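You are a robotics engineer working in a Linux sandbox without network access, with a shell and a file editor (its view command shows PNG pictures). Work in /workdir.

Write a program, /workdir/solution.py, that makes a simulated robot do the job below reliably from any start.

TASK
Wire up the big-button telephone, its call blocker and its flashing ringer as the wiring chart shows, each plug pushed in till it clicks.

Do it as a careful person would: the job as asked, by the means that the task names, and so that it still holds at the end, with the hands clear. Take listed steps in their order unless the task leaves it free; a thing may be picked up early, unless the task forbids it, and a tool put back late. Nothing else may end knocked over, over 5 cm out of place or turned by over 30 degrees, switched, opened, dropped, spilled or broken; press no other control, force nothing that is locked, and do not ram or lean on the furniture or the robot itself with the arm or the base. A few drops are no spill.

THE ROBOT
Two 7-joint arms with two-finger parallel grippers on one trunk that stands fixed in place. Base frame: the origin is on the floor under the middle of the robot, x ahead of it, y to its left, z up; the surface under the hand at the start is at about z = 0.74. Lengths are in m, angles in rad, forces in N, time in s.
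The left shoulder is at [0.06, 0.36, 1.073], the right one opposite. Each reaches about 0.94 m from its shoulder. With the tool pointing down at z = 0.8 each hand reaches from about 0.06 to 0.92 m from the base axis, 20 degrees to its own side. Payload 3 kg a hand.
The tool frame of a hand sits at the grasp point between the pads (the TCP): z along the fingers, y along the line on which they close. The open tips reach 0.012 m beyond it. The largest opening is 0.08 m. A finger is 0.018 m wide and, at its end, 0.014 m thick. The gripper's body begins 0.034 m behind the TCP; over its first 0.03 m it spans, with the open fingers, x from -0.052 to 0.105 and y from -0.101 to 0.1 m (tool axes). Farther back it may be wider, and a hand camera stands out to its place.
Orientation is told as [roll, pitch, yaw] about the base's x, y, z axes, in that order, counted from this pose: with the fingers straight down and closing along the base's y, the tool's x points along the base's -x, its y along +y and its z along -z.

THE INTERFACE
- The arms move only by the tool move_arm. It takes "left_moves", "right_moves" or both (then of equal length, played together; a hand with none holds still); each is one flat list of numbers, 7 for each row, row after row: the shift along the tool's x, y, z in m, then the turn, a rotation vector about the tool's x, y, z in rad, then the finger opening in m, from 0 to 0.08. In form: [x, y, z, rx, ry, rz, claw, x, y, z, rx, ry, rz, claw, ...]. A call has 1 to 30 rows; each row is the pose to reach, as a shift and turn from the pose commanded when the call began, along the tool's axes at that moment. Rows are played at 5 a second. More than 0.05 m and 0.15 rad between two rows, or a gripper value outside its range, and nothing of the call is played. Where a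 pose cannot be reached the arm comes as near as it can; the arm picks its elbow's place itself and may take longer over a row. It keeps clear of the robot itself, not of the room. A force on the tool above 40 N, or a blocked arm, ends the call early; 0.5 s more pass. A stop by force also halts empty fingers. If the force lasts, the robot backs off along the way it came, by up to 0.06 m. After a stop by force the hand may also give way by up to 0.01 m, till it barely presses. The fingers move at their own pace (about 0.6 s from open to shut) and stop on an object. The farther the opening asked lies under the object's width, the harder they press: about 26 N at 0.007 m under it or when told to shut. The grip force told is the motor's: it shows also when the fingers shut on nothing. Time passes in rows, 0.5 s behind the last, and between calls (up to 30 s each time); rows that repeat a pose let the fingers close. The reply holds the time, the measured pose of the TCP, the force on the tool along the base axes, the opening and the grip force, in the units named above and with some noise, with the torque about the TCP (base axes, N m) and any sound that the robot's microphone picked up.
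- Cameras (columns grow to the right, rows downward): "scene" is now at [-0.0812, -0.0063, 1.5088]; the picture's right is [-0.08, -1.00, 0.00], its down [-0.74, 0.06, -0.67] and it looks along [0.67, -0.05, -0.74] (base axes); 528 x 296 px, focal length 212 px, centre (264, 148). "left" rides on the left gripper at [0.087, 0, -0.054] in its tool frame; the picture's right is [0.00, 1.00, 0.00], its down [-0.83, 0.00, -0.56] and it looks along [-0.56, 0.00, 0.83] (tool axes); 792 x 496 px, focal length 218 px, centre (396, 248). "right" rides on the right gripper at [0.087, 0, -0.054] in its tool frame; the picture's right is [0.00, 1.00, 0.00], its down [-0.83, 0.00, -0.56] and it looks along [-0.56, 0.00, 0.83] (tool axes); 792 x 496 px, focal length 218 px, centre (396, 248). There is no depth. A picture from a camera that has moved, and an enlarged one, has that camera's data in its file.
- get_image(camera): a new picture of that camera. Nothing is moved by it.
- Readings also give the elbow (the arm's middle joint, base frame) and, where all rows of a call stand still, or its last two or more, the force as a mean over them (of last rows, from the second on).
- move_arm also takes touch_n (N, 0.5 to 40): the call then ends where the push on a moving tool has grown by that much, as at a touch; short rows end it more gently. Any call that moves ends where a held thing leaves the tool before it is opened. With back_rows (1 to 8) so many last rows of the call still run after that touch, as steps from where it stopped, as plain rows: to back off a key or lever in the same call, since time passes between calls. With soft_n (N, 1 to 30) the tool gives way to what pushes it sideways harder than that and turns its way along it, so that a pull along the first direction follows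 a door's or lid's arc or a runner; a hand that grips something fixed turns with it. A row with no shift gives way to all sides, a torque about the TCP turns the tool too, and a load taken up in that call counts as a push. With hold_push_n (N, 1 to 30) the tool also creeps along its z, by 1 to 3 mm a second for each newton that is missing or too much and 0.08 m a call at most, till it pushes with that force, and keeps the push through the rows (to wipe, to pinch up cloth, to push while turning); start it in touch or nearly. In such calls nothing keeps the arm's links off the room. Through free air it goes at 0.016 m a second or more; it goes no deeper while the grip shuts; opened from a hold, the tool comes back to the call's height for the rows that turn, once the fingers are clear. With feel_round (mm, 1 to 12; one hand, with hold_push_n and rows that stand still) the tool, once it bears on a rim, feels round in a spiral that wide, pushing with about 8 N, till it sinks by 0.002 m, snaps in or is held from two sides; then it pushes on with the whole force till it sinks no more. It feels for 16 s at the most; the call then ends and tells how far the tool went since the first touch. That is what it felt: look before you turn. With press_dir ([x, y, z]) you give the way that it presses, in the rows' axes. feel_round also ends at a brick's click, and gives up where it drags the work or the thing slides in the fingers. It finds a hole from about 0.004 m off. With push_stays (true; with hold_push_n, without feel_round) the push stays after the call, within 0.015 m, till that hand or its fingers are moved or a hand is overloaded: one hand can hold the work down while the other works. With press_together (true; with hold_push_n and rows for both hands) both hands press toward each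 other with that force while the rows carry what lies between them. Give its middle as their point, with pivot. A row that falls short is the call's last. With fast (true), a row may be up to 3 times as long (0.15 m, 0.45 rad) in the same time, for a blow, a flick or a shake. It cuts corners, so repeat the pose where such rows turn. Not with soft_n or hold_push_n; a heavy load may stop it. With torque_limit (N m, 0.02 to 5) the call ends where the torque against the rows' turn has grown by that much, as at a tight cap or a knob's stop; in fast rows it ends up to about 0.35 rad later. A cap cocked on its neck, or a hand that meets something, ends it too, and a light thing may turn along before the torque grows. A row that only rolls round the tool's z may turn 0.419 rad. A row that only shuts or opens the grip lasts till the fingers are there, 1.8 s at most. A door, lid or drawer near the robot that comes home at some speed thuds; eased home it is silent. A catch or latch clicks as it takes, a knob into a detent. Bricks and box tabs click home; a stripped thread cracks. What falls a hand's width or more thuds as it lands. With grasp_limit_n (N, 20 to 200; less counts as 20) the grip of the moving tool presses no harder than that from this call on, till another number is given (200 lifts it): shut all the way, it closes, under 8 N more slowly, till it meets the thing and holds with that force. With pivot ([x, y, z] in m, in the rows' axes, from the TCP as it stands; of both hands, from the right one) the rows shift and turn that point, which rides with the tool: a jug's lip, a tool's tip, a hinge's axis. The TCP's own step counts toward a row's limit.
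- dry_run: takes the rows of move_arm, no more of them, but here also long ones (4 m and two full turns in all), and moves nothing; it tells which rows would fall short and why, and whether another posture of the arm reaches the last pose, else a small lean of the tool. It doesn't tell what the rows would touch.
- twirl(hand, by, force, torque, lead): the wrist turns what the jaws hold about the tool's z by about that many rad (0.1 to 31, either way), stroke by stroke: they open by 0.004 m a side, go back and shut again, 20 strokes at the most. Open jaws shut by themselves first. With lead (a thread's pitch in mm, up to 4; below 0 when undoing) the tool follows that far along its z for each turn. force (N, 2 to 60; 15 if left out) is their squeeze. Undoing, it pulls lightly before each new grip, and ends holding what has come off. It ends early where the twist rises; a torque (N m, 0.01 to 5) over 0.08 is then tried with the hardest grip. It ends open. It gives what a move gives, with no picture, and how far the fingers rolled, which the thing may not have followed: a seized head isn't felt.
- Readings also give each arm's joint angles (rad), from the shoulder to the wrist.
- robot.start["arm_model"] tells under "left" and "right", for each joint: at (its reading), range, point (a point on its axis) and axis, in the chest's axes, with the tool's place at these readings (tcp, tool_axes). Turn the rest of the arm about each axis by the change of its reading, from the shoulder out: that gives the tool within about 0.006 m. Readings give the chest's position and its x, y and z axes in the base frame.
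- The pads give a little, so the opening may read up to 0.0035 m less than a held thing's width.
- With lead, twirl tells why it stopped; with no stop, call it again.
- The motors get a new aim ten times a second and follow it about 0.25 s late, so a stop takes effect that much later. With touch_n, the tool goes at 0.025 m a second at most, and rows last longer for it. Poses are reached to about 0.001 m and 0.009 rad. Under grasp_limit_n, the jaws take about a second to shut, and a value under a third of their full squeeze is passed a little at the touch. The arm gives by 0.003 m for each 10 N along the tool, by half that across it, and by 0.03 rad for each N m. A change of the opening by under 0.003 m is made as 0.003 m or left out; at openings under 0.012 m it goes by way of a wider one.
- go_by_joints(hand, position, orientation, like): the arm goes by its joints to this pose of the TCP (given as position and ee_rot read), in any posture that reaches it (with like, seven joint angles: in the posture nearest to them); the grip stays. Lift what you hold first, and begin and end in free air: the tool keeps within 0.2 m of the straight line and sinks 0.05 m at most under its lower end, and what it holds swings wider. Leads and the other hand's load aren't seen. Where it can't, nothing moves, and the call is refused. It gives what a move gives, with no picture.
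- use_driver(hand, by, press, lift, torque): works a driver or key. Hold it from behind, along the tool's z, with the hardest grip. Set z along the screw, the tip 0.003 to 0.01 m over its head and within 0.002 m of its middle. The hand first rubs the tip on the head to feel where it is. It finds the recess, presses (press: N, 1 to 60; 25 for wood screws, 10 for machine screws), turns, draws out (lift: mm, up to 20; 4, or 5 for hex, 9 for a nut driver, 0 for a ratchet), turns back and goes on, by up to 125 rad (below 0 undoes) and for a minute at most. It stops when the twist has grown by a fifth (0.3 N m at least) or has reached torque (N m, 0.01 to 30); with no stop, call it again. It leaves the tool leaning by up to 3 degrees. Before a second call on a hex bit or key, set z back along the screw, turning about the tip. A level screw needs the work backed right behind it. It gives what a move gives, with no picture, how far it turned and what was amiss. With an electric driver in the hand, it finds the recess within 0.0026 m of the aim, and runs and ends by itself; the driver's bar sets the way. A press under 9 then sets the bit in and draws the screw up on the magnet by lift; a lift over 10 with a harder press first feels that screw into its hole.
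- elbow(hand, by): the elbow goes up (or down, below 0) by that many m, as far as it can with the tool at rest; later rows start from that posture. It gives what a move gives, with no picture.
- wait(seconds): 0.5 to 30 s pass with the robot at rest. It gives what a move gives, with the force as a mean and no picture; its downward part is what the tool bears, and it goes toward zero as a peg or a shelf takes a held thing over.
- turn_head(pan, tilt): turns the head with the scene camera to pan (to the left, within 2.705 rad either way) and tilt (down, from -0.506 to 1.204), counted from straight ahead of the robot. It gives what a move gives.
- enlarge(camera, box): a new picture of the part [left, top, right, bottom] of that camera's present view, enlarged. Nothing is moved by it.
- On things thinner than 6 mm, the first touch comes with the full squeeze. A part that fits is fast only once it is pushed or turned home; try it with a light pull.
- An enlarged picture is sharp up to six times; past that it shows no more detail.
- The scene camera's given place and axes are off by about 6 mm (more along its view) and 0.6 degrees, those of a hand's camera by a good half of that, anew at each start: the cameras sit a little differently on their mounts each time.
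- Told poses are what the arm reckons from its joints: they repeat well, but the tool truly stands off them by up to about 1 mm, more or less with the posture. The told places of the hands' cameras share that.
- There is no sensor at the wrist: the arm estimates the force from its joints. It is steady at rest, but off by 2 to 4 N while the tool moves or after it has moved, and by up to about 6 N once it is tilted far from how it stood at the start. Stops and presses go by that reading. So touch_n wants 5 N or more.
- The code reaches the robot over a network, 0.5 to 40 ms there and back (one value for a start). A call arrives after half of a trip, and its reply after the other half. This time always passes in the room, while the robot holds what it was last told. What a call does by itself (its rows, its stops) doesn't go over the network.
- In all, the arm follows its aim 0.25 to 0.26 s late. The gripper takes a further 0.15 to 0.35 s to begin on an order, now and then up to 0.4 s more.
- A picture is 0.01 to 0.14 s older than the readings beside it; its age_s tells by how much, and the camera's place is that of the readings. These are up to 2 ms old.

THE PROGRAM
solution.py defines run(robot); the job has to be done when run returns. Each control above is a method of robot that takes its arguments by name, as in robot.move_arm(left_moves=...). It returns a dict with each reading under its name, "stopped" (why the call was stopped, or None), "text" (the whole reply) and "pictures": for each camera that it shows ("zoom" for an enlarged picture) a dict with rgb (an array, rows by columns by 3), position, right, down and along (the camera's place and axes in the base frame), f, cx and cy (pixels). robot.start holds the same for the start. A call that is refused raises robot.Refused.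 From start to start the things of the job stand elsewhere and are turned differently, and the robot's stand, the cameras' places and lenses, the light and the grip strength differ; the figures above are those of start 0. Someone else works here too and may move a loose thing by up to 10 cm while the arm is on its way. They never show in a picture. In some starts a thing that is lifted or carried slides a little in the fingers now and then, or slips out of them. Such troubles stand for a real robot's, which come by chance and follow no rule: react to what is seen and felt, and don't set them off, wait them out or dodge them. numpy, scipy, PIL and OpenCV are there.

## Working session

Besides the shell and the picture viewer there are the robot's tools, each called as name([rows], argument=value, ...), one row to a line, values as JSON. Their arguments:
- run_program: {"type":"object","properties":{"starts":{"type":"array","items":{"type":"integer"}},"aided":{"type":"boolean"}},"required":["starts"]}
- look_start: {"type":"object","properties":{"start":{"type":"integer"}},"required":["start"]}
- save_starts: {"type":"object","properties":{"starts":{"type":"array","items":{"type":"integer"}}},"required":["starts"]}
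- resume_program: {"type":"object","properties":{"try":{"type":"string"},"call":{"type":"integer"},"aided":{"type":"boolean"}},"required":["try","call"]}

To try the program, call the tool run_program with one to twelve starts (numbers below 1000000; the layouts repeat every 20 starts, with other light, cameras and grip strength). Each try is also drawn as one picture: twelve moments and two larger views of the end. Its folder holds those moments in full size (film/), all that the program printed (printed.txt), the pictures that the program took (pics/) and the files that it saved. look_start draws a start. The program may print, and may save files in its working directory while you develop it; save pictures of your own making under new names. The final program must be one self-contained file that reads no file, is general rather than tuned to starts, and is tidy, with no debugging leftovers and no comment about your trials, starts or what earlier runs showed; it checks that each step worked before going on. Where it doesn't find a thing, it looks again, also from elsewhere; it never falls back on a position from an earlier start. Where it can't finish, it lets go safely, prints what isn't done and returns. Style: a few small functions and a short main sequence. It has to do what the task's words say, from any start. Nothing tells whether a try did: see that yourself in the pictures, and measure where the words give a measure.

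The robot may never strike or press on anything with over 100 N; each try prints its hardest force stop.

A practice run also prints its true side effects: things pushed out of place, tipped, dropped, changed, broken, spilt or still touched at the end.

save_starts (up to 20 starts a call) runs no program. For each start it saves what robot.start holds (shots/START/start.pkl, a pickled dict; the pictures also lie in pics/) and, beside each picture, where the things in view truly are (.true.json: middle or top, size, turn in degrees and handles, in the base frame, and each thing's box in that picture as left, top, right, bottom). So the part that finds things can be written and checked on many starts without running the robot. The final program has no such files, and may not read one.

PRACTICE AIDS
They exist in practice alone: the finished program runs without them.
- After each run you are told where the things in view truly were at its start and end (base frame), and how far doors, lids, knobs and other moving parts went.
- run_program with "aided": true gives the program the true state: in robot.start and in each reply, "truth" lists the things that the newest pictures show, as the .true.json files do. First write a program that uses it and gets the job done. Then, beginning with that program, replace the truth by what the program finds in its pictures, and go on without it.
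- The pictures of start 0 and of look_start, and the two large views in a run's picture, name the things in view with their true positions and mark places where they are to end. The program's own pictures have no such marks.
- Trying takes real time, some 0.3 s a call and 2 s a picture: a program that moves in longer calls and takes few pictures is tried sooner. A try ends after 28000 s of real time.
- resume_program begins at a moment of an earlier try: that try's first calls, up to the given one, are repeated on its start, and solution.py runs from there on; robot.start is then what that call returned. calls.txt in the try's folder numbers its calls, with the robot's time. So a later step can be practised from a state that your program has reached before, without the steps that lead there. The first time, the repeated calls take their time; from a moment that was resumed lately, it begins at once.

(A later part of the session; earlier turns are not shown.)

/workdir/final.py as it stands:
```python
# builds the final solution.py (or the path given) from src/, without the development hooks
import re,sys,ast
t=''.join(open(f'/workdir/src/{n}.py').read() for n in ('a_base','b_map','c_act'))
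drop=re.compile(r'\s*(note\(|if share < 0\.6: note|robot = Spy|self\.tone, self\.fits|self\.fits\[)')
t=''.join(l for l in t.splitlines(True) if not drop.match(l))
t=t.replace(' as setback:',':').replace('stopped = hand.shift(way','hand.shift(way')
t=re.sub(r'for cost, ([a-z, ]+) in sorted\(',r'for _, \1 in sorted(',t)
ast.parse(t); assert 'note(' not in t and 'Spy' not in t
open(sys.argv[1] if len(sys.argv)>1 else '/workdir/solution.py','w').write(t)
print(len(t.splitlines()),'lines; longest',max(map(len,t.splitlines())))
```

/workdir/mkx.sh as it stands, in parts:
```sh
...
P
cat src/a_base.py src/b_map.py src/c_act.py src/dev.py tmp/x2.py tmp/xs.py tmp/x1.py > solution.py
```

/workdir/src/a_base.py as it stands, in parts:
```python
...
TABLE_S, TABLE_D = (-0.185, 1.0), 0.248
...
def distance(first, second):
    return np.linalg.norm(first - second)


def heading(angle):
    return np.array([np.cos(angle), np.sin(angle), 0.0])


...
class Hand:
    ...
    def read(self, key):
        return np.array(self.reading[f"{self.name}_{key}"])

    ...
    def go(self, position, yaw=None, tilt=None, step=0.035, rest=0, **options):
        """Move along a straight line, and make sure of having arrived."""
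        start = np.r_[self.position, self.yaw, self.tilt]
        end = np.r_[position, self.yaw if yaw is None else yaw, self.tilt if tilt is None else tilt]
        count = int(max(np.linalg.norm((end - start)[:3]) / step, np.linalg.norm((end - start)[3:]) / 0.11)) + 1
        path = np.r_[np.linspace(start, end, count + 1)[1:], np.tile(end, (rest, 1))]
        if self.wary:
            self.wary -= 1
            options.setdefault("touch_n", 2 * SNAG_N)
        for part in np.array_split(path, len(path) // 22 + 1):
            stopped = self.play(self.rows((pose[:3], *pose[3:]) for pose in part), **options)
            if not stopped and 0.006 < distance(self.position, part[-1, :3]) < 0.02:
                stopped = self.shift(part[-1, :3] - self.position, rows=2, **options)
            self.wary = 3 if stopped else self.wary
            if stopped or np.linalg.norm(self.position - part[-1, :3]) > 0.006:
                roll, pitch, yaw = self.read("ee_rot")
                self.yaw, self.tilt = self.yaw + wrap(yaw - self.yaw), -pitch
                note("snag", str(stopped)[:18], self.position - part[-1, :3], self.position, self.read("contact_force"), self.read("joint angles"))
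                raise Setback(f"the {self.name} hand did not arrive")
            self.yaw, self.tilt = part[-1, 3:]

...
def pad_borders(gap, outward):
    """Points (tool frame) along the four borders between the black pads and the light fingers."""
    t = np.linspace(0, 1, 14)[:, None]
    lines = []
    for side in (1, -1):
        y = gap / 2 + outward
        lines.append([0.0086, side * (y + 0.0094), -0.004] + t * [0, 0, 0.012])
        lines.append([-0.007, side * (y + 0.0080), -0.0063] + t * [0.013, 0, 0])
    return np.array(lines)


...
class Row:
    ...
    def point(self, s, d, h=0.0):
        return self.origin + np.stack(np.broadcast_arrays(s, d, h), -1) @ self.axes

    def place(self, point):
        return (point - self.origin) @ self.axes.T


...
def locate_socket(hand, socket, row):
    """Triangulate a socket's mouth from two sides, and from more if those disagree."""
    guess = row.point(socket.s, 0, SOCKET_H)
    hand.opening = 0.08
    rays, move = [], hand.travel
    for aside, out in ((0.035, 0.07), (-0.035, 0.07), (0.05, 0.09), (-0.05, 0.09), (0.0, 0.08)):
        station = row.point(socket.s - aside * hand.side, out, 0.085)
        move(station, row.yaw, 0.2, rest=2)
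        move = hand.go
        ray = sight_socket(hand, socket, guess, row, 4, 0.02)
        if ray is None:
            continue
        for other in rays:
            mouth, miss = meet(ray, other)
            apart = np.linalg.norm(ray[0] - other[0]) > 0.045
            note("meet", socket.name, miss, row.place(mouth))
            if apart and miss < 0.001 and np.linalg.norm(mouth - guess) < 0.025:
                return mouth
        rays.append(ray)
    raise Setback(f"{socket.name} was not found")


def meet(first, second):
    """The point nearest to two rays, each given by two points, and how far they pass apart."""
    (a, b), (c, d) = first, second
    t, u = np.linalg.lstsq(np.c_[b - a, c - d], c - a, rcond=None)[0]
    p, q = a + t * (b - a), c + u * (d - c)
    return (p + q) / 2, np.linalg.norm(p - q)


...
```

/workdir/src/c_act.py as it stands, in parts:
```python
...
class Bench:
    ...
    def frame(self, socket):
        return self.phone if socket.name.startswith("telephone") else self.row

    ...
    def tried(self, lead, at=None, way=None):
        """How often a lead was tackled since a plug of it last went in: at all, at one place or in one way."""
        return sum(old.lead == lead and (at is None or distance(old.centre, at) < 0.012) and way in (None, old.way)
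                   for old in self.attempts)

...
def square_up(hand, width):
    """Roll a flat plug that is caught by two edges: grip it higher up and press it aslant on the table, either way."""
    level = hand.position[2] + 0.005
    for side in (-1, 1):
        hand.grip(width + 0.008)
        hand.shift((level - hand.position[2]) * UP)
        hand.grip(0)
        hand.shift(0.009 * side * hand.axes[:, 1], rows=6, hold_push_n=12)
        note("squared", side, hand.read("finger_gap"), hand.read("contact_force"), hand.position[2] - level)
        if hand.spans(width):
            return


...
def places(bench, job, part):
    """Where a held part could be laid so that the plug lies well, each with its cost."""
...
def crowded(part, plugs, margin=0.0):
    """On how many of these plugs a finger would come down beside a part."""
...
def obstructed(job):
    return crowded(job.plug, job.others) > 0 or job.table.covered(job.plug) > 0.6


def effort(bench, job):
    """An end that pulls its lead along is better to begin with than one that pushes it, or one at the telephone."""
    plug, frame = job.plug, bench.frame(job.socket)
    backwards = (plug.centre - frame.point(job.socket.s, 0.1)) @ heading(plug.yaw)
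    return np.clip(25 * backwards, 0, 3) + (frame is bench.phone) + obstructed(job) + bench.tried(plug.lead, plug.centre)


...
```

```bash
cd /workdir && python3 final.py tmp/final.py && awk 'length>120 {print FILENAME": "FNR": "$0}' tmp/final.py; sed -n '/^def find_row/,/^TILTS/p' tmp/final.py | sed -n '20,200p'
```

```text
1251 lines; longest 122
tmp/final.py: 467:         points = centre + (along[None, :, None] * heading(yaw) + across[:, None, None] * heading(yaw + np.pi / 2)) / 1000
tmp/final.py: 939:             yield (-20 * min(gain, 0.12) + 3 * distance(piece.centre, plug.centre) + 3 * crowded(piece, job.others, 0.01)
tmp/final.py: 1019:     moves = [(cost + more, part, target, tilt) for cost, part, tilt in holds for more, target in places(bench, job, part)]
tmp/final.py: 1140:     return np.clip(25 * backwards, 0, 3) + (frame is bench.phone) + obstructed(job) + bench.tried(plug.lead, plug.centre)


def find_telephone(hand, row):
    """The telephone is loose and stands askew: its own frame, from its top."""
    hand.opening = 0.08
    for s, d in ((0.51, 0.03), (0.46, 0.08), (0.56, 0.08)):
        hand.travel(row.point(s, d, 0.24), row.yaw, 0.1, rest=1)
        fit, frame = match_tops([hand.look()], TELEPHONE_TOP, 0.21, row, 0.11, np.radians(np.arange(-30, 30.1, 1)))
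        if fit > 0.4:
            return frame
    raise Setback("the telephone was not found")


# ---------------------------------------------------------------- the leads on the table

Part = namedtuple("Part", "lead centre yaw width")  # a plug's body, headed like its tip, or a piece of cable


def tones(rgb):
    """Brightness, red against blue, and both against green, on a logarithmic scale."""
    return np.log(rgb + 8) @ np.float32([[0, 1, 1], [1, 0, -2], [0, -1, 1]])


def shares(tone):
    """How likely a tone, counted from that of the wood, is each lead's colour."""
    known = np.float32(list(LEAD_TONES.values()) + WOOD_TONES)
    misfit = (((tone[..., None, :] - known) / np.float32([0.2, 0.2, 0.15])) ** 2).sum(-1)
    likely = np.exp((misfit.min(-1, keepdims=True) - misfit) / 2)
    return dict(zip(LEAD_TONES, np.moveaxis(likely / likely.sum(-1, keepdims=True), -1, 0)))


def plug_template(kind):
    """Weights, in millimetre cells round a plug, for its own colour and for anything but wood."""
    along, across = np.meshgrid(np.arange(-44, 45), abs(np.arange(-14, 15)))
    side, tip, pin = 500 * kind.width, 13 + 1000 * kind.tip, 500 * kind.mouth[0] - 0.5

    def zone(start, end, inner, outer):
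        inside = (along >= start) & (along <= end) & (across >= inner) & (across <= outer)
        return np.float32(inside / inside.sum())

    beyond = zone(tip + 2, tip + 14, 0, 3)
    own = (zone(-13, 13, 0, side - 0.5) - 0.6 * zone(-13, 13, side + 1, side + 4) - 0.3 * zone(-22, -14, 5, side + 1)
           - 0.1 * zone(14, 20, pin + 1, side + 1) + 0.3 * zone(-44, -14, 0, 2) - 0.3 * beyond)
    return own, 0.2 * zone(14, tip - 1, 0, pin - 1) - 0.1 * beyond


class Map:
    """The table in front of the devices as seen from above, in millimetre cells."""

    def __init__(self, views, row, phone):
        self.row, self.views = row, views
        points = row.point(np.arange(*TABLE_S, 0.001)[None], np.arange(0, TABLE_D, 0.001)[:, None], PLUG_H)
        s, d, _ = np.moveaxis(phone.place(points), -1, 0)
        bare = (d > 0.003) | (abs(s - 0.51) > 0.105)
        tone = np.zeros(points.shape, np.float32)
        nearest = np.full(bare.shape, np.inf)
        self.woods = []
        for view in views:
            seen = bare & view.shows(points)
            distance = np.linalg.norm((points - view.position)[..., :2], axis=-1)
            picture = tones(view.rectify(points))
            self.woods.append(np.median(picture[seen & (distance < 0.22)], axis=0))
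            better = seen & (distance < nearest)
            tone[better], nearest[better] = picture[better] - self.woods[-1], distance[better]
        self.colours = shares(tone)
        chroma = cv2.GaussianBlur(tone, (0, 0), 0.8)[..., 1:]
        ground = np.dstack([cv2.medianBlur(np.clip(128 + 60 * layer, 0, 255).astype(np.uint8), 45) / 60 - 128 / 60
                            for layer in np.moveaxis(chroma, -1, 0)])
        off = np.maximum(ground[..., 0] - chroma[..., 0], chroma[..., 1] - ground[..., 1])
        self.things = np.clip((off - 0.2) / 0.2, 0, 1).astype(np.float32)

    def patch(self, layer, centre, yaw, along, across):
        """A layer on a grid (mm) laid out from a centre along a heading."""
        points = centre + (along[None, :, None] * heading(yaw) + across[:, None, None] * heading(yaw + np.pi / 2)) / 1000
        cells = (self.row.place(points)[..., :2] - [TABLE_S[0], 0]) * 1000
        return cv2.remap(layer, cells.astype(np.float32), None, cv2.INTER_LINEAR)

    def cell(self, column, line):
        return self.row.point(TABLE_S[0] + column / 1000, line / 1000, PLUG_H)

    def plugs(self, lead):
        """The plugs of a lead that lie on the table, the clearest first."""
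        blobs = cv2.GaussianBlur(self.colours[lead], (0, 0), 4)
        found = []
        while len(found) < 8 and blobs.max() > 0.5:
            peak = cv2.minMaxLoc(blobs)[3]
            cv2.circle(blobs, peak, 18, 0, -1)
            found.append(self.fit_plug(lead, self.cell(*peak)))
        plugs = []
        for fit, plug in sorted(found, key=lambda pair: -pair[0]):
            if fit > 0.75 and all(np.linalg.norm(plug.centre - other.centre) > 0.02 for other in plugs):
                plugs.append(plug)
        return plugs

    def fit_plug(self, lead, near):
        layers = list(zip((self.colours[lead], self.things), plug_template(LEADS[lead])))

        def place(yaw):
            fit = sum(cv2.matchTemplate(self.patch(layer, near, yaw, np.arange(-58, 59), np.arange(-19, 20)),
                                        weights, cv2.TM_CCORR) for layer, weights in layers)
            _, best, _, (j, i) = cv2.minMaxLoc(fit)
            return best, yaw, near + ((j - 14) * heading(yaw) + (i - 5) * heading(yaw + np.pi / 2)) / 1000

        rough = max(map(place, np.radians(np.arange(0, 360, 6))))[1]
        fit, yaw, centre = max(map(place, rough + np.radians(np.arange(-5, 6))))
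        return fit, Part(lead, centre, wrap(yaw), LEADS[lead].width)

    def cable(self, lead):
        """Straight, thin pieces of a lead."""
        core = cv2.GaussianBlur(self.colours[lead], (0, 0), 1.2)
        core[:30] = 0  # the shade of the fronts
        cells = np.argwhere(core > 0.5)[:, ::-1]
        pieces, unvisited = [], np.ones(len(cells), bool)
        while unvisited.any():
            distance = np.linalg.norm(cells - cells[unvisited][0], axis=1)
            unvisited &= distance > 8
            near = cells[distance < 11]
            if len(near) > 35:
                spread, axes = np.linalg.eigh(np.cov(near.T))
                along = axes[:, 1] @ self.row.axes[:2]
                if spread[0] < 3.5 and spread[1] > 25:
                    pieces.append(Part(lead, self.cell(*near.mean(0)), np.arctan2(along[1], along[0]), CABLE_WIDTH))
        return pieces

    def clutter(self, part):
        """How much lies where the fingers would come down beside a part; about 1 for a cable."""
        beside = 500 * part.width + np.arange(2.5, 18)
        others = self.things * (1 - self.colours[part.lead])
        return self.patch(others, part.centre, part.yaw, np.arange(-15, 7), np.r_[-beside, beside]).sum() / 100

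    def covered(self, plug):
        """How much of another lead lies both on a plug and beside it; about 1 for a cable across it."""
        beside = 500 * plug.width + np.arange(3, 6)
        return max(min(self.patch(layer, plug.centre, plug.yaw, np.arange(-20, 11), np.arange(-1, 2)).sum(),
                       self.patch(layer, plug.centre, plug.yaw, np.arange(-30, 21), np.r_[-beside, beside]).sum() / 2)
                   for lead, layer in self.colours.items() if lead != plug.lead) / 12

    def seated(self, lead, points):
        """How much of a lead's colour shows at some points above the table."""
        best = np.argmin([np.linalg.norm(view.position - points.mean(0)) for view in self.views])
        return shares(tones(self.views[best].rectify(points[None])) - self.woods[best])[lead].mean()


# ---------------------------------------------------------------- the bench

TILTS = (0.12, 0.3, 0.4)  # forward tilts of the fingers; the greater reach farther and clear the handset
```

```bash
cd /workdir && python3 - <<'P'
def sub(p,pairs):
    t=open(p).read()
    for a,b in pairs:
        assert a in t,(p,a)
        t=t.replace(a,b)
    open(p,'w').write(t)
sub('src/b_map.py',[
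('''            distance = np.linalg.norm((points - view.position)[..., :2], axis=-1)''','''            away = np.linalg.norm((points - view.position)[..., :2], axis=-1)'''),
('(distance < 0.22)','(away < 0.22)'),('(distance < nearest)','(away < nearest)'),('distance[better]','away[better]'),
('distance = np.linalg.norm(cells','away = np.linalg.norm(cells'),('distance > 8','away > 8'),('cells[distance < 11]','cells[away < 11]'),
('''        points = centre + (along[None, :, None] * heading(yaw) + across[:, None, None] * heading(yaw + np.pi / 2)) / 1000
        cells = (self.row.place(points)[..., :2] - [TABLE_S[0], 0]) * 1000
''','''        grid = along[None, :, None] * heading(yaw) + across[:, None, None] * heading(yaw + np.pi / 2)
        cells = (self.row.place(centre + grid / 1000)[..., :2] - [TABLE_S[0], 0]) * 1000
'''),
('np.linalg.norm(plug.centre - other.centre)','distance(plug.centre, other.centre)'),
])
sub('src/a_base.py',[
('np.linalg.norm(self.position - part[-1, :3]) > 0.006','distance(self.position, part[-1, :3]) > 0.006'),
('np.linalg.norm(ray[0] - other[0])','distance(ray[0], other[0])'),
('np.linalg.norm(mouth - guess)','distance(mouth, guess)'),
('np.linalg.norm(p - q)','distance(p, q)'),
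])
sub('src/c_act.py',[
('''            yield (-20 * min(gain, 0.12) + 3 * distance(piece.centre, plug.centre) + 3 * crowded(piece, job.others, 0.01)
                   + 2 * bench.tried(None, piece.centre)), piece, start, length * out
''','''            cost = (-20 * min(gain, 0.12) + 3 * distance(piece.centre, plug.centre)
                    + 3 * crowded(piece, job.others, 0.01) + 2 * bench.tried(None, piece.centre))
            yield cost, piece, start, length * out
'''),
('''    moves = [(cost + more, part, target, tilt) for cost, part, tilt in holds for more, target in places(bench, job, part)]
''','''    moves = [(cost + more, part, target, tilt)
             for cost, part, tilt in holds for more, target in places(bench, job, part)]
'''),
('''    backwards = (plug.centre - frame.point(job.socket.s, 0.1)) @ heading(plug.yaw)
    return np.clip(25 * backwards, 0, 3) + (frame is bench.phone) + obstructed(job) + bench.tried(plug.lead, plug.centre)
''','''    pushing = np.clip(25 * (plug.centre - frame.point(job.socket.s, 0.1)) @ heading(plug.yaw), 0, 3)
    return pushing + (frame is bench.phone) + obstructed(job) + bench.tried(plug.lead, plug.centre)
'''),
('for side in (-1, 1):','for side in (1, -1):'),
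])
P
python3 final.py && cp solution.py tmp/solution_041.py && python3 - <<'P'
# unused names / undefined names check
import ast,builtins,re
t=open('/workdir/solution.py').read(); m=ast.parse(t)
top=set()
for n in m.body:
    if isinstance(n,(ast.FunctionDef,ast.ClassDef)): top.add(n.name)
    elif isinstance(n,ast.Assign): top|={x.id for tg in n.targets for x in ast.walk(tg) if isinstance(x,ast.Name)}
    elif isinstance(n,(ast.Import,ast.ImportFrom)): top|={a.asname or a.name for a in n.names}
print('unused top',[n for n in top if len(re.findall(r'\b'+n+r'\b',t))<2])
for f in ast.walk(m):
    if isinstance(f,ast.FunctionDef):
        st={x.id for x in ast.walk(f) if isinstance(x,ast.Name) and isinstance(x.ctx,ast.Store)}|{a.arg for x in ast.walk(f) if isinstance(x,ast.arguments) for a in x.args+[x.kwarg,x.vararg] if a}|{x.name for x in ast.walk(f) if isinstance(x,ast.FunctionDef) and x is not f}
        ld={x.id for x in ast.walk(f) if isinstance(x,ast.Name) and isinstance(x.ctx,ast.Load)}
        if st-ld-{'_','self'}: print(f.name,'unused',st-ld-{'_','self'})
        und=ld-st-top-set(dir(builtins))
        if und: print(f.name,'free',und)
        if len(re.findall(r'\b'+f.name+r'\b',t))<2: print('never called',f.name)
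P
sed -n '/^def square_up/,/^def put_down/p;/^def drag(/,/^def probe/p;/^def check_sockets/,$p' solution.py
```

```text
1253 lines; longest 120
unused top ['run']
never called run
go unused {'roll'}
borders free {'hand'}
grid free {'cell'}
zone free {'across', 'along'}
misses free {'borders', 'picture', 'seen'}
place free {'near', 'layers', 'self'}
def square_up(hand, width):
    """Roll a flat plug that is caught by two edges: grip it higher up and press it aslant on the table, either way."""
    level = hand.position[2] + 0.005
    for side in (1, -1):
        hand.grip(width + 0.008)
        hand.shift((level - hand.position[2]) * UP)
        hand.grip(0)
        hand.shift(0.009 * side * hand.axes[:, 1], rows=6, hold_push_n=12)
        if hand.spans(width):
            return


def pick(bench, hand, part, tilt, squarely=False):
    """Take a part by its sides and lift it; returns the height at which it was gripped."""
    hand.opening = part.width + 0.008
    part = look_closely(bench, hand, part, part.yaw)
    pose = bench.hold_on(part, tilt, 0.002)
    if not pose:
        raise Setback(f"the {part.lead} lead lies too near to the devices")
    hand.opening += 0.022 * abs(pose[1] - part.yaw)
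    excess = touch_down(hand, *pose)
    if excess > (0.0025 if squarely else 0.4 * part.width + 0.0005):
        raise Setback(f"something is in the way of the fingers at the {part.lead} lead")
    hand.shift(0.0007 * UP)
    hand.grip(0)
    flat = part.width > PLUG_THICKNESS
    if flat and hand.spans(np.hypot(part.width, PLUG_THICKNESS)):
        square_up(hand, part.width)
    if flat and hand.spans(PLUG_THICKNESS):
        put_down(hand)
        lay_flat(bench, part)
        raise Setback(f"the {part.lead} plug stood on its narrow side")
    if not hand.spans(part.width):
        raise Setback(f"the fingers did not close on the {part.lead} lead")
    s, d, h = bench.row.place(hand.position)
    hand.go(bench.row.point(s, d, CARRY_H), touch_n=SNAG_N)
    return h


def put_down(hand):
def drag(hand, pose, way):
    """Draw the shut fingertips along just above the table, or bearing lightly on what they came down on."""
    hand.opening = 0
    excess = touch_down(hand, *pose)
    if excess > 0.005:
        hand.shift(way, rows=16, hold_push_n=4, press_dir=(hand.axes.T @ -UP).tolist())
    else:
        hand.shift(0.002 * UP)
        hand.shift(way, rows=16, touch_n=SNAG_N)
    hand.shift(0.005 * UP - 0.002 * way / np.linalg.norm(way))
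    rise(hand)


def probe(hand, frame, home, tip, offset):
def check_sockets(bench, table):
    """Strike off the sockets that no longer show their plugs."""
    for socket in list(bench.wired):
        frame = bench.frame(socket)
        share = table.seated(socket.lead, frame.point(socket.s, np.linspace(0.016, 0.03, 8), SOCKET_H + 0.003))
        if share < 0.35 or bench.unclicked.get(socket, RESEATS) < RESEATS:
            hand = bench.hands[int(socket.s > 0.375)]
            parked = hand.position, hand.yaw, hand.tilt
            with contextlib.suppress(Setback):
                locate_socket(hand, socket, frame)
                bench.strike_off(socket)
            hand.travel(*parked)


# ---------------------------------------------------------------- main sequence

def set_up(bench):
    for hand in bench.hands:
        calibrate(hand)
    bench.row = find_row(bench.hands)


def work_on(bench):
    """Look the table over and take one step; returns False once every socket has its plug."""
    table = bench.survey()
    check_sockets(bench, table)
    jobs = list_jobs(bench, table)
    halfway = [socket for socket, count in bench.unclicked.items() if count < RESEATS]
    if halfway:
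        reseat(bench, halfway[0])
    elif jobs:
        tackle(bench, *choose(bench, jobs))
    else:
        return len(bench.wired) < len(SOCKETS)
    return True


def report(bench):
    for socket in SOCKETS:
        if socket not in bench.wired:
            print(f"Not done: the {socket.lead} lead is not plugged into {socket.name}.")
        elif socket in bench.unclicked:
            print(f"Not done: the {socket.lead} plug in {socket.name} has not clicked.")
    if len(bench.wired) == len(SOCKETS) and not bench.unclicked:
        print("Done: all ten plugs have clicked in.")


def run(robot):
    bench = Bench(robot)
    for _ in range(MAX_STEPS):
        try:
            if bench.row is None:
                set_up(bench)
            if not work_on(bench):
                break
        except (Setback, robot.Refused):
            for hand in bench.hands:
                put_down(hand)
    report(bench)
```

```bash
cd /workdir && sed -i 's/roll, pitch, yaw = self.read/_, pitch, yaw = self.read/' src/a_base.py && python3 final.py && cp solution.py tmp/solution_041.py
```

```text
1253 lines; longest 120
```

run_program(starts=[202,204,206,207,208,210,212,215,216,217,218,219])

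```text
start 202: the program ran to its end; ended at 1246 s after 858 calls; force stops 0; side effects: none; picture: runs/041_start202/film.png
truly, at the start (base frame, m): grey telephone lead middle [0.653, 0.407, 0.743]; grey lead plug middle [0.666, 0.56, 0.746], turned -5.0 degrees; grey lead plug middle [0.638, 0.255, 0.746], turned 173.0 degrees; white telephone lead middle [0.614, 0.006, 0.743]; white lead plug middle [0.589, 0.263, 0.746], turned 5.0 degrees; white lead plug middle [0.638, -0.251, 0.746], turned -175.0 degrees; blue telephone lead middle [0.696, -0.059, 0.743]; blue lead plug middle [0.668, 0.107, 0.746], turned 9.0 degrees; blue lead plug middle [0.723, -0.225, 0.746], turned -171.0 degrees; black telephone lead middle [0.576, 0.167, 0.747]; black lead plug middle [0.682, 0.28, 0.746], turned -38.0 degrees; black lead plug middle [0.473, 0.073, 0.705], turned 137.0 degrees; red telephone lead middle [0.574, 0.245, 0.743]; red lead plug middle [0.558, 0.551, 0.746], turned 3.0 degrees; red lead plug middle [0.591, -0.061, 0.746], turned -177.0 degrees; big-button telephone handset middle [0.848, -0.034, 0.815], turned -87.0 degrees
truly, at the end (base frame, m): grey telephone lead middle [0.624, 0.471, 0.76]; grey lead plug middle [0.7, 0.536, 0.77], turned -84.0 degrees; grey lead plug middle [0.709, 0.433, 0.77], turned -84.0 degrees; white telephone lead middle [0.623, 0.213, 0.752]; white lead plug middle [0.714, 0.387, 0.77], turned -86.0 degrees; white lead plug middle [0.746, 0.063, 0.77], turned -85.0 degrees; blue telephone lead middle [0.676, -0.103, 0.756]; blue lead plug middle [0.756, -0.027, 0.77], turned -85.0 degrees; blue lead plug middle [0.768, -0.152, 0.77], turned -84.0 degrees; black telephone lead middle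 [0.661, 0.316, 0.759]; black lead plug middle [0.725, 0.246, 0.77], turned -84.0 degrees; black lead plug middle [0.716, 0.341, 0.77], turned -84.0 degrees; red telephone lead middle [0.629, -0.02, 0.751]; red lead plug middle [0.731, 0.199, 0.77], turned -84.0 degrees; red lead plug middle [0.771, -0.208, 0.77], turned -85.0 degrees; big-button telephone handset middle [0.864, -0.031, 0.815], turned -84.0 degrees
Done: all ten plugs have clicked in.

start 204: the program ran to its end; ended at 1292 s after 874 calls; force stops 0; side effects: none; picture: runs/041_start204/film.png
truly, at the start (base frame, m): grey telephone lead middle [0.628, 0.294, 0.743]; grey lead plug middle [0.614, 0.447, 0.746], turned 5.0 degrees; grey lead plug middle [0.64, 0.142, 0.746], turned -175.0 degrees; white telephone lead middle [0.595, 0.042, 0.743]; white lead plug middle [0.596, 0.3, 0.746], turned 1.0 degrees; white lead plug middle [0.593, -0.215, 0.746], turned 180.0 degrees; blue telephone lead middle [0.632, -0.188, 0.744]; blue lead plug middle [0.675, -0.025, 0.746], turned -20.0 degrees; blue lead plug middle [0.62, -0.354, 0.746], turned -176.0 degrees; black telephone lead middle [0.587, -0.073, 0.747]; black lead plug middle [0.455, -0.02, 0.72], turned 81.0 degrees; black lead plug middle [0.68, -0.188, 0.746], turned -165.0 degrees; red telephone lead middle [0.599, -0.027, 0.744]; red lead plug middle [0.541, 0.272, 0.746], turned 12.0 degrees; red lead plug middle [0.676, -0.318, 0.746], turned -160.0 degrees; big-button telephone handset middle [0.827, -0.158, 0.815], turned -86.0 degrees
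truly, at the end (base frame, m): grey telephone lead middle [0.625, 0.343, 0.758]; grey lead plug middle [0.701, 0.406, 0.77], turned -87.0 degrees; grey lead plug middle [0.707, 0.302, 0.77], turned -87.0 degrees; white telephone lead middle [0.611, 0.084, 0.752]; white lead plug middle [0.71, 0.256, 0.77], turned -86.0 degrees; white lead plug middle [0.729, -0.059, 0.77], turned -85.0 degrees; blue telephone lead middle [0.653, -0.226, 0.756]; blue lead plug middle [0.735, -0.149, 0.77], turned -86.0 degrees; blue lead plug middle [0.742, -0.285, 0.77], turned -87.0 degrees; black telephone lead middle [0.631, 0.155, 0.761]; black lead plug middle [0.711, 0.211, 0.77], turned 93.0 degrees; black lead plug middle [0.717, 0.115, 0.77], turned 90.0 degrees; red telephone lead middle [0.61, -0.146, 0.751]; red lead plug middle [0.719, 0.068, 0.77], turned -86.0 degrees; red lead plug middle [0.742, -0.341, 0.77], turned -87.0 degrees; big-button telephone handset middle [0.842, -0.157, 0.815], turned -86.0 degrees
Done: all ten plugs have clicked in.

start 206: the program ran to its end; ended at 1161 s after 764 calls; force stops 0; side effects: none; picture: runs/041_start206/film.png
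truly, at the start (base frame, m): grey telephone lead middle [0.714, 0.155, 0.743]; grey lead plug middle [0.731, 0.307, 0.746], turned -7.0 degrees; grey lead plug middle [0.696, 0.003, 0.746], turned 173.0 degrees; white telephone lead middle [0.697, -0.128, 0.743]; white lead plug middle [0.651, 0.125, 0.746], turned 9.0 degrees; white lead plug middle [0.741, -0.382, 0.746], turned -170.0 degrees; blue telephone lead middle [0.652, -0.261, 0.743]; blue lead plug middle [0.613, -0.101, 0.746], turned 24.0 degrees; blue lead plug middle [0.647, -0.428, 0.746], turned 171.0 degrees; black telephone lead middle [0.73, -0.089, 0.743]; black lead plug middle [0.725, 0.067, 0.746], turned 1.0 degrees; black lead plug middle [0.733, -0.245, 0.746], turned -179.0 degrees; red telephone lead middle [0.587, -0.141, 0.743]; red lead plug middle [0.597, 0.165, 0.746], turned -2.0 degrees; red lead plug middle [0.576, -0.447, 0.746], turned 178.0 degrees; wiring chart middle [1.029, 0.178, 0.873], turned -79.0 degrees
truly, at the end (base frame, m): grey telephone lead middle [0.716, 0.253, 0.758]; grey lead plug middle [0.799, 0.307, 0.77], turned -93.0 degrees; grey lead plug middle [0.795, 0.203, 0.77], turned -91.0 degrees; white telephone lead middle [0.677, 0.0, 0.752]; white lead plug middle [0.795, 0.157, 0.77], turned -91.0 degrees; white lead plug middle [0.788, -0.143, 0.77], turned -89.0 degrees; blue telephone lead middle [0.699, -0.3, 0.758]; blue lead plug middle [0.786, -0.232, 0.77], turned -92.0 degrees; blue lead plug middle [0.781, -0.385, 0.77], turned -92.0 degrees; black telephone lead middle [0.708, 0.057, 0.756]; black lead plug middle [0.791, 0.111, 0.77], turned -92.0 degrees; black lead plug middle [0.788, 0.016, 0.77], turned -91.0 degrees; red telephone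 lead middle [0.66, -0.237, 0.751]; red lead plug middle [0.788, -0.032, 0.77], turned -91.0 degrees; red lead plug middle [0.776, -0.441, 0.769], turned -92.0 degrees; big-button telephone handset middle [0.891, -0.25, 0.815], turned -92.0 degrees
Done: all ten plugs have clicked in.

start 207: the program ran to its end; ended at 1738 s after 1121 calls; force stops 0; side effects: none; picture: runs/041_start207/film.png
truly, at the start (base frame, m): grey telephone lead middle [0.572, 0.19, 0.743]; grey lead plug middle [0.583, 0.343, 0.746], turned -4.0 degrees; grey lead plug middle [0.56, 0.038, 0.746], turned 176.0 degrees; white telephone lead middle [0.597, -0.035, 0.743]; white lead plug middle [0.634, 0.22, 0.746], turned -9.0 degrees; white lead plug middle [0.558, -0.29, 0.746], turned 173.0 degrees; blue telephone lead middle [0.594, -0.279, 0.743]; blue lead plug middle [0.6, -0.111, 0.746], turned -1.0 degrees; blue lead plug middle [0.592, -0.448, 0.746], turned 180.0 degrees; black telephone lead middle [0.63, -0.072, 0.743]; black lead plug middle [0.638, 0.084, 0.746], turned -3.0 degrees; black lead plug middle [0.62, -0.228, 0.746], turned 177.0 degrees; red telephone lead middle [0.544, -0.029, 0.744]; red lead plug middle [0.468, 0.267, 0.746], turned 15.0 degrees; red lead plug middle [0.625, -0.323, 0.746], turned -170.0 degrees; big-button telephone handset middle [0.774, -0.248, 0.815], turned -92.0 degrees
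truly, at the end (base frame, m): grey telephone lead middle [0.586, 0.253, 0.756]; grey lead plug middle [0.653, 0.327, 0.77], turned -87.0 degrees; grey lead plug middle [0.659, 0.223, 0.77], turned -86.0 degrees; white telephone lead middle [0.557, 0.023, 0.756]; white lead plug middle [0.66, 0.176, 0.77], turned 95.0 degrees; white lead plug middle [0.675, -0.14, 0.77], turned 87.0 degrees; blue telephone lead middle [0.595, -0.305, 0.756]; blue lead plug middle [0.671, -0.23, 0.77], turned -93.0 degrees; blue lead plug middle [0.69, -0.364, 0.77], turned -87.0 degrees; black telephone lead middle [0.583, 0.07, 0.757]; black lead plug middle [0.661, 0.131, 0.77], turned -87.0 degrees; black lead plug middle [0.667, 0.036, 0.77], turned -87.0 degrees; red telephone lead middle [0.56, -0.227, 0.751]; red lead plug middle [0.669, -0.012, 0.77], turned -87.0 degrees; red lead plug middle [0.691, -0.42, 0.77], turned -87.0 degrees; big-button telephone handset middle [0.777, -0.249, 0.815], turned -92.0 degrees
Done: all ten plugs have clicked in.

start 208: the program ran to its end; ended at 1386 s after 896 calls; force stops 1, the hardest at 40 N; side effects: none; picture: runs/041_start208/film.png
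truly, at the start (base frame, m): grey telephone lead middle [0.548, 0.074, 0.743]; grey lead plug middle [0.539, 0.227, 0.746], turned 3.0 degrees; grey lead plug middle [0.553, -0.079, 0.746], turned -179.0 degrees; white telephone lead middle [0.576, -0.157, 0.743]; white lead plug middle [0.607, 0.091, 0.746], turned 6.0 degrees; white lead plug middle [0.527, -0.406, 0.746], turned 177.0 degrees; blue telephone lead middle [0.485, -0.391, 0.743]; blue lead plug middle [0.52, -0.226, 0.746], turned -12.0 degrees; blue lead plug middle [0.451, -0.556, 0.746], turned 168.0 degrees; black telephone lead middle [0.572, -0.156, 0.745]; black lead plug middle [0.567, 0.0, 0.746], turned 1.0 degrees; black lead plug middle [0.566, -0.312, 0.746], turned 174.0 degrees; red telephone lead middle [0.448, -0.092, 0.743]; red lead plug middle [0.481, 0.213, 0.746], turned -6.0 degrees; red lead plug middle [0.415, -0.396, 0.746], turned 174.0 degrees; big-button telephone handset middle [0.696, -0.342, 0.815], turned -90.0 degrees
truly, at the end (base frame, m): grey telephone lead middle [0.562, 0.18, 0.76]; grey lead plug middle [0.649, 0.229, 0.77], turned -95.0 degrees; grey lead plug middle [0.639, 0.125, 0.77], turned -96.0 degrees; white telephone lead middle [0.509, -0.068, 0.752]; white lead plug middle [0.635, 0.079, 0.77], turned -95.0 degrees; white lead plug middle [0.608, -0.222, 0.77], turned -94.0 degrees; blue telephone lead middle [0.506, -0.375, 0.762]; blue lead plug middle [0.599, -0.311, 0.77], turned 85.0 degrees; blue lead plug middle [0.584, -0.46, 0.77], turned 84.0 degrees; black telephone lead middle [0.542, -0.012, 0.756]; black lead plug middle [0.629, 0.034, 0.77], turned -96.0 degrees; black lead plug middle [0.619, -0.061, 0.77], turned -95.0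 degrees; red telephone lead middle [0.474, -0.305, 0.751]; red lead plug middle [0.615, -0.109, 0.77], turned -95.0 degrees; red lead plug middle [0.578, -0.516, 0.77], turned -96.0 degrees; big-button telephone handset middle [0.708, -0.336, 0.815], turned -96.0 degrees
Done: all ten plugs have clicked in.

start 210: the program ran to its end; ended at 1159 s after 777 calls; force stops 0; side effects: none; picture: runs/041_start210/film.png
truly, at the start (base frame, m): grey telephone lead middle [0.69, 0.215, 0.743]; grey lead plug middle [0.708, 0.367, 0.746], turned -7.0 degrees; grey lead plug middle [0.67, 0.064, 0.746], turned 173.0 degrees; white telephone lead middle [0.635, -0.058, 0.743]; white lead plug middle [0.593, 0.197, 0.746], turned 9.0 degrees; white lead plug middle [0.676, -0.313, 0.746], turned -171.0 degrees; blue telephone lead middle [0.72, -0.21, 0.743]; blue lead plug middle [0.687, -0.045, 0.746], turned 11.0 degrees; blue lead plug middle [0.753, -0.375, 0.746], turned -169.0 degrees; black telephone lead middle [0.735, 0.038, 0.743]; black lead plug middle [0.737, 0.194, 0.746], turned -1.0 degrees; black lead plug middle [0.73, -0.118, 0.746], turned 179.0 degrees; red telephone lead middle [0.591, -0.028, 0.743]; red lead plug middle [0.562, 0.277, 0.746], turned 6.0 degrees; red lead plug middle [0.621, -0.333, 0.746], turned -174.0 degrees
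truly, at the end (base frame, m): grey telephone lead middle [0.673, 0.297, 0.76]; grey lead plug middle [0.749, 0.362, 0.77], turned -85.0 degrees; grey lead plug middle [0.758, 0.258, 0.77], turned -85.0 degrees; white telephone lead middle [0.67, 0.036, 0.752]; white lead plug middle [0.762, 0.212, 0.77], turned -84.0 degrees; white lead plug middle [0.794, -0.113, 0.77], turned -84.0 degrees; blue telephone lead middle [0.721, -0.276, 0.756]; blue lead plug middle [0.802, -0.202, 0.77], turned -85.0 degrees; blue lead plug middle [0.812, -0.328, 0.77], turned -85.0 degrees; black telephone lead middle [0.688, 0.103, 0.757]; black lead plug middle [0.765, 0.166, 0.77], turned -85.0 degrees; black lead plug middle [0.773, 0.071, 0.77], turned -84.0 degrees; red telephone lead middle [0.676, -0.195, 0.751]; red lead plug middle [0.779, 0.024, 0.77], turned -85.0 degrees; red lead plug middle [0.815, -0.384, 0.77], turned -85.0 degrees; big-button telephone handset middle [0.909, -0.208, 0.815], turned -85.0 degrees
Done: all ten plugs have clicked in.

start 212: the program ran to its end; ended at 1036 s after 710 calls; force stops 0; side effects: none; picture: runs/041_start212/film.png
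truly, at the start (base frame, m): grey telephone lead middle [0.695, 0.101, 0.743]; grey lead plug middle [0.681, 0.253, 0.746], turned 5.0 degrees; grey lead plug middle [0.708, -0.051, 0.746], turned -175.0 degrees; white telephone lead middle [0.737, -0.128, 0.743]; white lead plug middle [0.778, 0.121, 0.746], turned 4.0 degrees; white lead plug middle [0.689, -0.379, 0.746], turned 173.0 degrees; blue telephone lead middle [0.62, -0.339, 0.743]; blue lead plug middle [0.679, -0.182, 0.746], turned -14.0 degrees; blue lead plug middle [0.549, -0.492, 0.746], turned 157.0 degrees; black telephone lead middle [0.753, -0.135, 0.745]; black lead plug middle [0.744, 0.019, 0.746], turned 9.0 degrees; black lead plug middle [0.721, -0.286, 0.746], turned 158.0 degrees; red telephone lead middle [0.622, -0.248, 0.744]; red lead plug middle [0.599, 0.056, 0.746], turned 5.0 degrees; red lead plug middle [0.641, -0.551, 0.746], turned 172.0 degrees
truly, at the end (base frame, m): grey telephone lead middle [0.718, 0.198, 0.76]; grey lead plug middle [0.805, 0.247, 0.77], turned -95.0 degrees; grey lead plug middle [0.795, 0.143, 0.77], turned -95.0 degrees; white telephone lead middle [0.667, -0.056, 0.752]; white lead plug middle [0.79, 0.097, 0.77], turned -95.0 degrees; white lead plug middle [0.761, -0.225, 0.77], turned -96.0 degrees; blue telephone lead middle [0.661, -0.374, 0.756]; blue lead plug middle [0.754, -0.315, 0.77], turned -96.0 degrees; blue lead plug middle [0.74, -0.442, 0.77], turned -95.0 degrees; black telephone lead middle [0.697, 0.005, 0.757]; black lead plug middle [0.785, 0.052, 0.77], turned -95.0 degrees; black lead plug middle [0.776, -0.043, 0.77], turned -95.0 degrees; red telephone lead middle [0.634, -0.272, 0.751]; red lead plug middle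 [0.771, -0.09, 0.77], turned -95.0 degrees; red lead plug middle [0.733, -0.498, 0.77], turned -95.0 degrees; big-button telephone handset middle [0.858, -0.34, 0.815], turned -95.0 degrees
Done: all ten plugs have clicked in.

start 215: the program ran to its end; ended at 1221 s after 806 calls; force stops 0; side effects: none; picture: runs/041_start215/film.png
truly, at the start (base frame, m): grey telephone lead middle [0.617, 0.298, 0.743]; grey lead plug middle [0.631, 0.45, 0.746], turned -5.0 degrees; grey lead plug middle [0.602, 0.146, 0.746], turned 175.0 degrees; white telephone lead middle [0.564, 0.141, 0.743]; white lead plug middle [0.573, 0.398, 0.746], turned -2.0 degrees; white lead plug middle [0.553, -0.117, 0.746], turned 178.0 degrees; blue telephone lead middle [0.653, -0.163, 0.743]; blue lead plug middle [0.631, 0.004, 0.746], turned 8.0 degrees; blue lead plug middle [0.676, -0.33, 0.746], turned -172.0 degrees; black telephone lead middle [0.631, 0.111, 0.743]; black lead plug middle [0.675, 0.261, 0.746], turned -17.0 degrees; black lead plug middle [0.585, -0.039, 0.746], turned 163.0 degrees; red telephone lead middle [0.531, -0.003, 0.743]; red lead plug middle [0.516, 0.303, 0.746], turned 3.0 degrees; red lead plug middle [0.546, -0.309, 0.746], turned -177.0 degrees; big-button telephone handset middle [0.816, -0.082, 0.815], turned -88.0 degrees
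truly, at the end (base frame, m): grey telephone lead middle [0.608, 0.424, 0.76]; grey lead plug middle [0.687, 0.483, 0.77], turned -89.0 degrees; grey lead plug middle [0.692, 0.38, 0.77], turned -88.0 degrees; white telephone lead middle [0.588, 0.172, 0.752]; white lead plug middle [0.693, 0.333, 0.77], turned -88.0 degrees; white lead plug middle [0.706, 0.019, 0.77], turned -89.0 degrees; blue telephone lead middle [0.625, -0.147, 0.756]; blue lead plug middle [0.709, -0.071, 0.77], turned -88.0 degrees; blue lead plug middle [0.713, -0.208, 0.77], turned -88.0 degrees; black telephone lead middle [0.612, 0.23, 0.759]; black lead plug middle [0.693, 0.287, 0.77], turned -88.0 degrees; black lead plug middle [0.697, 0.192, 0.77], turned -88.0 degrees; red telephone lead middle [0.583, -0.068, 0.751]; red lead plug middle [0.698, 0.144, 0.77], turned -87.0 degrees; red lead plug middle [0.714, -0.264, 0.77], turned -89.0 degrees; big-button telephone handset middle [0.817, -0.082, 0.815], turned -88.0 degrees
Done: all ten plugs have clicked in.

start 216: the program ran to its end; ended at 1221 s after 810 calls; force stops 0; side effects: none; picture: runs/041_start216/film.png
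truly, at the start (base frame, m): grey telephone lead middle [0.572, 0.232, 0.743]; grey lead plug middle [0.607, 0.381, 0.746], turned -13.0 degrees; grey lead plug middle [0.536, 0.084, 0.746], turned 167.0 degrees; white telephone lead middle [0.46, -0.069, 0.743]; white lead plug middle [0.465, 0.189, 0.746], turned -1.0 degrees; white lead plug middle [0.453, -0.327, 0.746], turned 179.0 degrees; blue telephone lead middle [0.537, -0.214, 0.743]; blue lead plug middle [0.516, -0.047, 0.746], turned 7.0 degrees; blue lead plug middle [0.558, -0.382, 0.746], turned -173.0 degrees; black telephone lead middle [0.591, 0.071, 0.743]; black lead plug middle [0.608, 0.226, 0.746], turned -7.0 degrees; black lead plug middle [0.573, -0.085, 0.746], turned 173.0 degrees; red telephone lead middle [0.437, 0.052, 0.743]; red lead plug middle [0.462, 0.357, 0.746], turned -5.0 degrees; red lead plug middle [0.413, -0.253, 0.746], turned 175.0 degrees; big-button telephone handset middle [0.692, -0.175, 0.815], turned -98.0 degrees
truly, at the end (base frame, m): grey telephone lead middle [0.558, 0.352, 0.759]; grey lead plug middle [0.644, 0.403, 0.77], turned -95.0 degrees; grey lead plug middle [0.635, 0.299, 0.77], turned -95.0 degrees; white telephone lead middle [0.508, 0.1, 0.752]; white lead plug middle [0.631, 0.253, 0.77], turned -94.0 degrees; white lead plug middle [0.607, -0.065, 0.77], turned -95.0 degrees; blue telephone lead middle [0.506, -0.218, 0.756]; blue lead plug middle [0.599, -0.154, 0.77], turned -95.0 degrees; blue lead plug middle [0.587, -0.287, 0.77], turned -95.0 degrees; black telephone lead middle [0.538, 0.16, 0.758]; black lead plug middle [0.625, 0.207, 0.77], turned -95.0 degrees; black lead plug middle [0.617, 0.113, 0.77], turned -94.0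 degrees; red telephone lead middle [0.475, -0.132, 0.751]; red lead plug middle [0.614, 0.065, 0.77], turned -95.0 degrees; red lead plug middle [0.58, -0.343, 0.77], turned -95.0 degrees; big-button telephone handset middle [0.704, -0.178, 0.815], turned -95.0 degrees
Done: all ten plugs have clicked in.

start 217: the program ran to its end; ended at 1716 s after 1095 calls; force stops 1, the hardest at 50 N; side effects: none; picture: runs/041_start217/film.png
truly, at the start (base frame, m): grey telephone lead middle [0.577, 0.122, 0.745]; grey lead plug middle [0.663, 0.248, 0.746], turned -39.0 degrees; grey lead plug middle [0.519, -0.017, 0.746], turned 165.0 degrees; white telephone lead middle [0.505, 0.01, 0.743]; white lead plug middle [0.551, 0.264, 0.746], turned -8.0 degrees; white lead plug middle [0.474, -0.244, 0.746], turned 175.0 degrees; blue telephone lead middle [0.57, -0.318, 0.743]; blue lead plug middle [0.532, -0.154, 0.746], turned 14.0 degrees; blue lead plug middle [0.606, -0.483, 0.746], turned -167.0 degrees; black telephone lead middle [0.443, -0.068, 0.723]; black lead plug middle [0.383, -0.051, 0.612], turned -129.0 degrees; black lead plug middle [0.549, -0.144, 0.747], turned 49.0 degrees; red telephone lead middle [0.543, -0.013, 0.746]; red lead plug middle [0.615, 0.267, 0.746], turned -16.0 degrees; red lead plug middle [0.545, -0.296, 0.746], turned 170.0 degrees; big-button telephone handset middle [0.742, -0.278, 0.815], turned -96.0 degrees
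truly, at the end (base frame, m): grey telephone lead middle [0.61, 0.251, 0.761]; grey lead plug middle [0.697, 0.3, 0.77], turned -97.0 degrees; grey lead plug middle [0.686, 0.196, 0.771], turned -96.0 degrees; white telephone lead middle [0.581, -0.002, 0.756]; white lead plug middle [0.679, 0.15, 0.77], turned -94.0 degrees; white lead plug middle [0.647, -0.162, 0.77], turned -96.0 degrees; blue telephone lead middle [0.544, -0.315, 0.755]; blue lead plug middle [0.637, -0.252, 0.77], turned -96.0 degrees; blue lead plug middle [0.622, -0.388, 0.77], turned -96.0 degrees; black telephone lead middle [0.59, 0.047, 0.755]; black lead plug middle [0.673, 0.105, 0.769], turned 83.0 degrees; black lead plug middle [0.663, 0.01, 0.77], turned 85.0 degrees; red telephone lead middle [0.556, -0.198, 0.754]; red lead plug middle [0.658, -0.037, 0.77], turned -102.0 degrees; red lead plug middle [0.614, -0.443, 0.769], turned -88.0 degrees; big-button telephone handset middle [0.743, -0.278, 0.815], turned -96.0 degrees
Done: all ten plugs have clicked in.

start 218: the program ran to its end; ended at 1211 s after 820 calls; force stops 0; side effects: none; picture: runs/041_start218/film.png
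truly, at the start (base frame, m): grey telephone lead middle [0.669, 0.23, 0.743]; grey lead plug middle [0.685, 0.382, 0.746], turned -6.0 degrees; grey lead plug middle [0.653, 0.078, 0.746], turned 174.0 degrees; white telephone lead middle [0.659, 0.003, 0.743]; white lead plug middle [0.64, 0.258, 0.746], turned 12.0 degrees; white lead plug middle [0.649, -0.255, 0.746], turned 177.0 degrees; blue telephone lead middle [0.636, -0.267, 0.743]; blue lead plug middle [0.625, -0.099, 0.746], turned 4.0 degrees; blue lead plug middle [0.649, -0.435, 0.746], turned -176.0 degrees; black telephone lead middle [0.699, 0.074, 0.743]; black lead plug middle [0.716, 0.229, 0.746], turned -7.0 degrees; black lead plug middle [0.681, -0.081, 0.746], turned 173.0 degrees; red telephone lead middle [0.56, 0.019, 0.743]; red lead plug middle [0.568, 0.325, 0.746], turned -1.0 degrees; red lead plug middle [0.553, -0.287, 0.746], turned 179.0 degrees; big-button telephone handset middle [0.817, -0.203, 0.815], turned -97.0 degrees
truly, at the end (base frame, m): grey telephone lead middle [0.664, 0.313, 0.755]; grey lead plug middle [0.737, 0.381, 0.77], turned -91.0 degrees; grey lead plug middle [0.736, 0.277, 0.77], turned -90.0 degrees; white telephone lead middle [0.626, 0.063, 0.752]; white lead plug middle [0.735, 0.232, 0.77], turned -91.0 degrees; white lead plug middle [0.73, -0.103, 0.77], turned -92.0 degrees; blue telephone lead middle [0.638, -0.256, 0.755]; blue lead plug middle [0.728, -0.193, 0.77], turned -91.0 degrees; blue lead plug middle [0.724, -0.31, 0.77], turned -91.0 degrees; black telephone lead middle [0.648, 0.134, 0.759]; black lead plug middle [0.733, 0.186, 0.77], turned -92.0 degrees; black lead plug middle [0.73, 0.09, 0.77], turned -90.0 degrees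; red telephone lead middle [0.603, -0.163, 0.751]; red lead plug middle [0.73, 0.043, 0.77], turned -91.0 degrees; red lead plug middle [0.721, -0.366, 0.77], turned -92.0 degrees; big-button telephone handset middle [0.834, -0.21, 0.815], turned -91.0 degrees
Done: all ten plugs have clicked in.

start 219: the program ran to its end; ended at 1178 s after 806 calls; force stops 1, the hardest at 40 N; side effects: none; picture: runs/041_start219/film.png
truly, at the start (base frame, m): grey telephone lead middle [0.632, 0.247, 0.743]; grey lead plug middle [0.632, 0.4, 0.746], turned 0.0 degrees; grey lead plug middle [0.63, 0.094, 0.746], turned 180.0 degrees; white telephone lead middle [0.53, 0.0, 0.743]; white lead plug middle [0.527, 0.257, 0.746], turned 1.0 degrees; white lead plug middle [0.551, -0.256, 0.746], turned -174.0 degrees; blue telephone lead middle [0.589, -0.222, 0.743]; blue lead plug middle [0.595, -0.053, 0.746], turned -2.0 degrees; blue lead plug middle [0.585, -0.39, 0.746], turned 178.0 degrees; black telephone lead middle [0.655, 0.069, 0.743]; black lead plug middle [0.669, 0.225, 0.746], turned -6.0 degrees; black lead plug middle [0.639, -0.086, 0.746], turned 174.0 degrees; red telephone lead middle [0.562, -0.06, 0.743]; red lead plug middle [0.624, 0.239, 0.746], turned -14.0 degrees; red lead plug middle [0.474, -0.352, 0.746], turned 163.0 degrees; big-button telephone handset middle [0.761, -0.178, 0.815], turned -99.0 degrees
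truly, at the end (base frame, m): grey telephone lead middle [0.62, 0.353, 0.757]; grey lead plug middle [0.703, 0.408, 0.77], turned -92.0 degrees; grey lead plug middle [0.699, 0.304, 0.769], turned -92.0 degrees; white telephone lead middle [0.588, 0.083, 0.753]; white lead plug middle [0.697, 0.258, 0.77], turned -91.0 degrees; white lead plug middle [0.687, -0.076, 0.77], turned -91.0 degrees; blue telephone lead middle [0.594, -0.229, 0.756]; blue lead plug middle [0.683, -0.166, 0.77], turned -92.0 degrees; blue lead plug middle [0.679, -0.283, 0.77], turned -92.0 degrees; black telephone lead middle [0.609, 0.161, 0.756]; black lead plug middle [0.693, 0.213, 0.77], turned -92.0 degrees; black lead plug middle [0.69, 0.117, 0.77], turned -91.0 degrees; red telephone lead middle [0.586, -0.142, 0.75]; red lead plug middle [0.689, 0.07, 0.769], turned -92.0 degrees; red lead plug middle [0.675, -0.339, 0.77], turned -92.0 degrees; big-button telephone handset middle [0.792, -0.184, 0.815], turned -93.0 degrees
Done: all ten plugs have clicked in.
```

```bash
cd /workdir; ls runs/041_start217 runs/041_start217/film
```

```text
runs/041_start217:
calls.txt
film
film.png
pics
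printed.txt
solution.py

runs/041_start217/film:
00_0s.png
01_49s.png
02_101s.png
03_164s.png
04_262s.png
05_408s.png
06_626s.png
07_773s.png
08_952s.png
09_1172s.png
10_1445s.png
11_1716s.png
```

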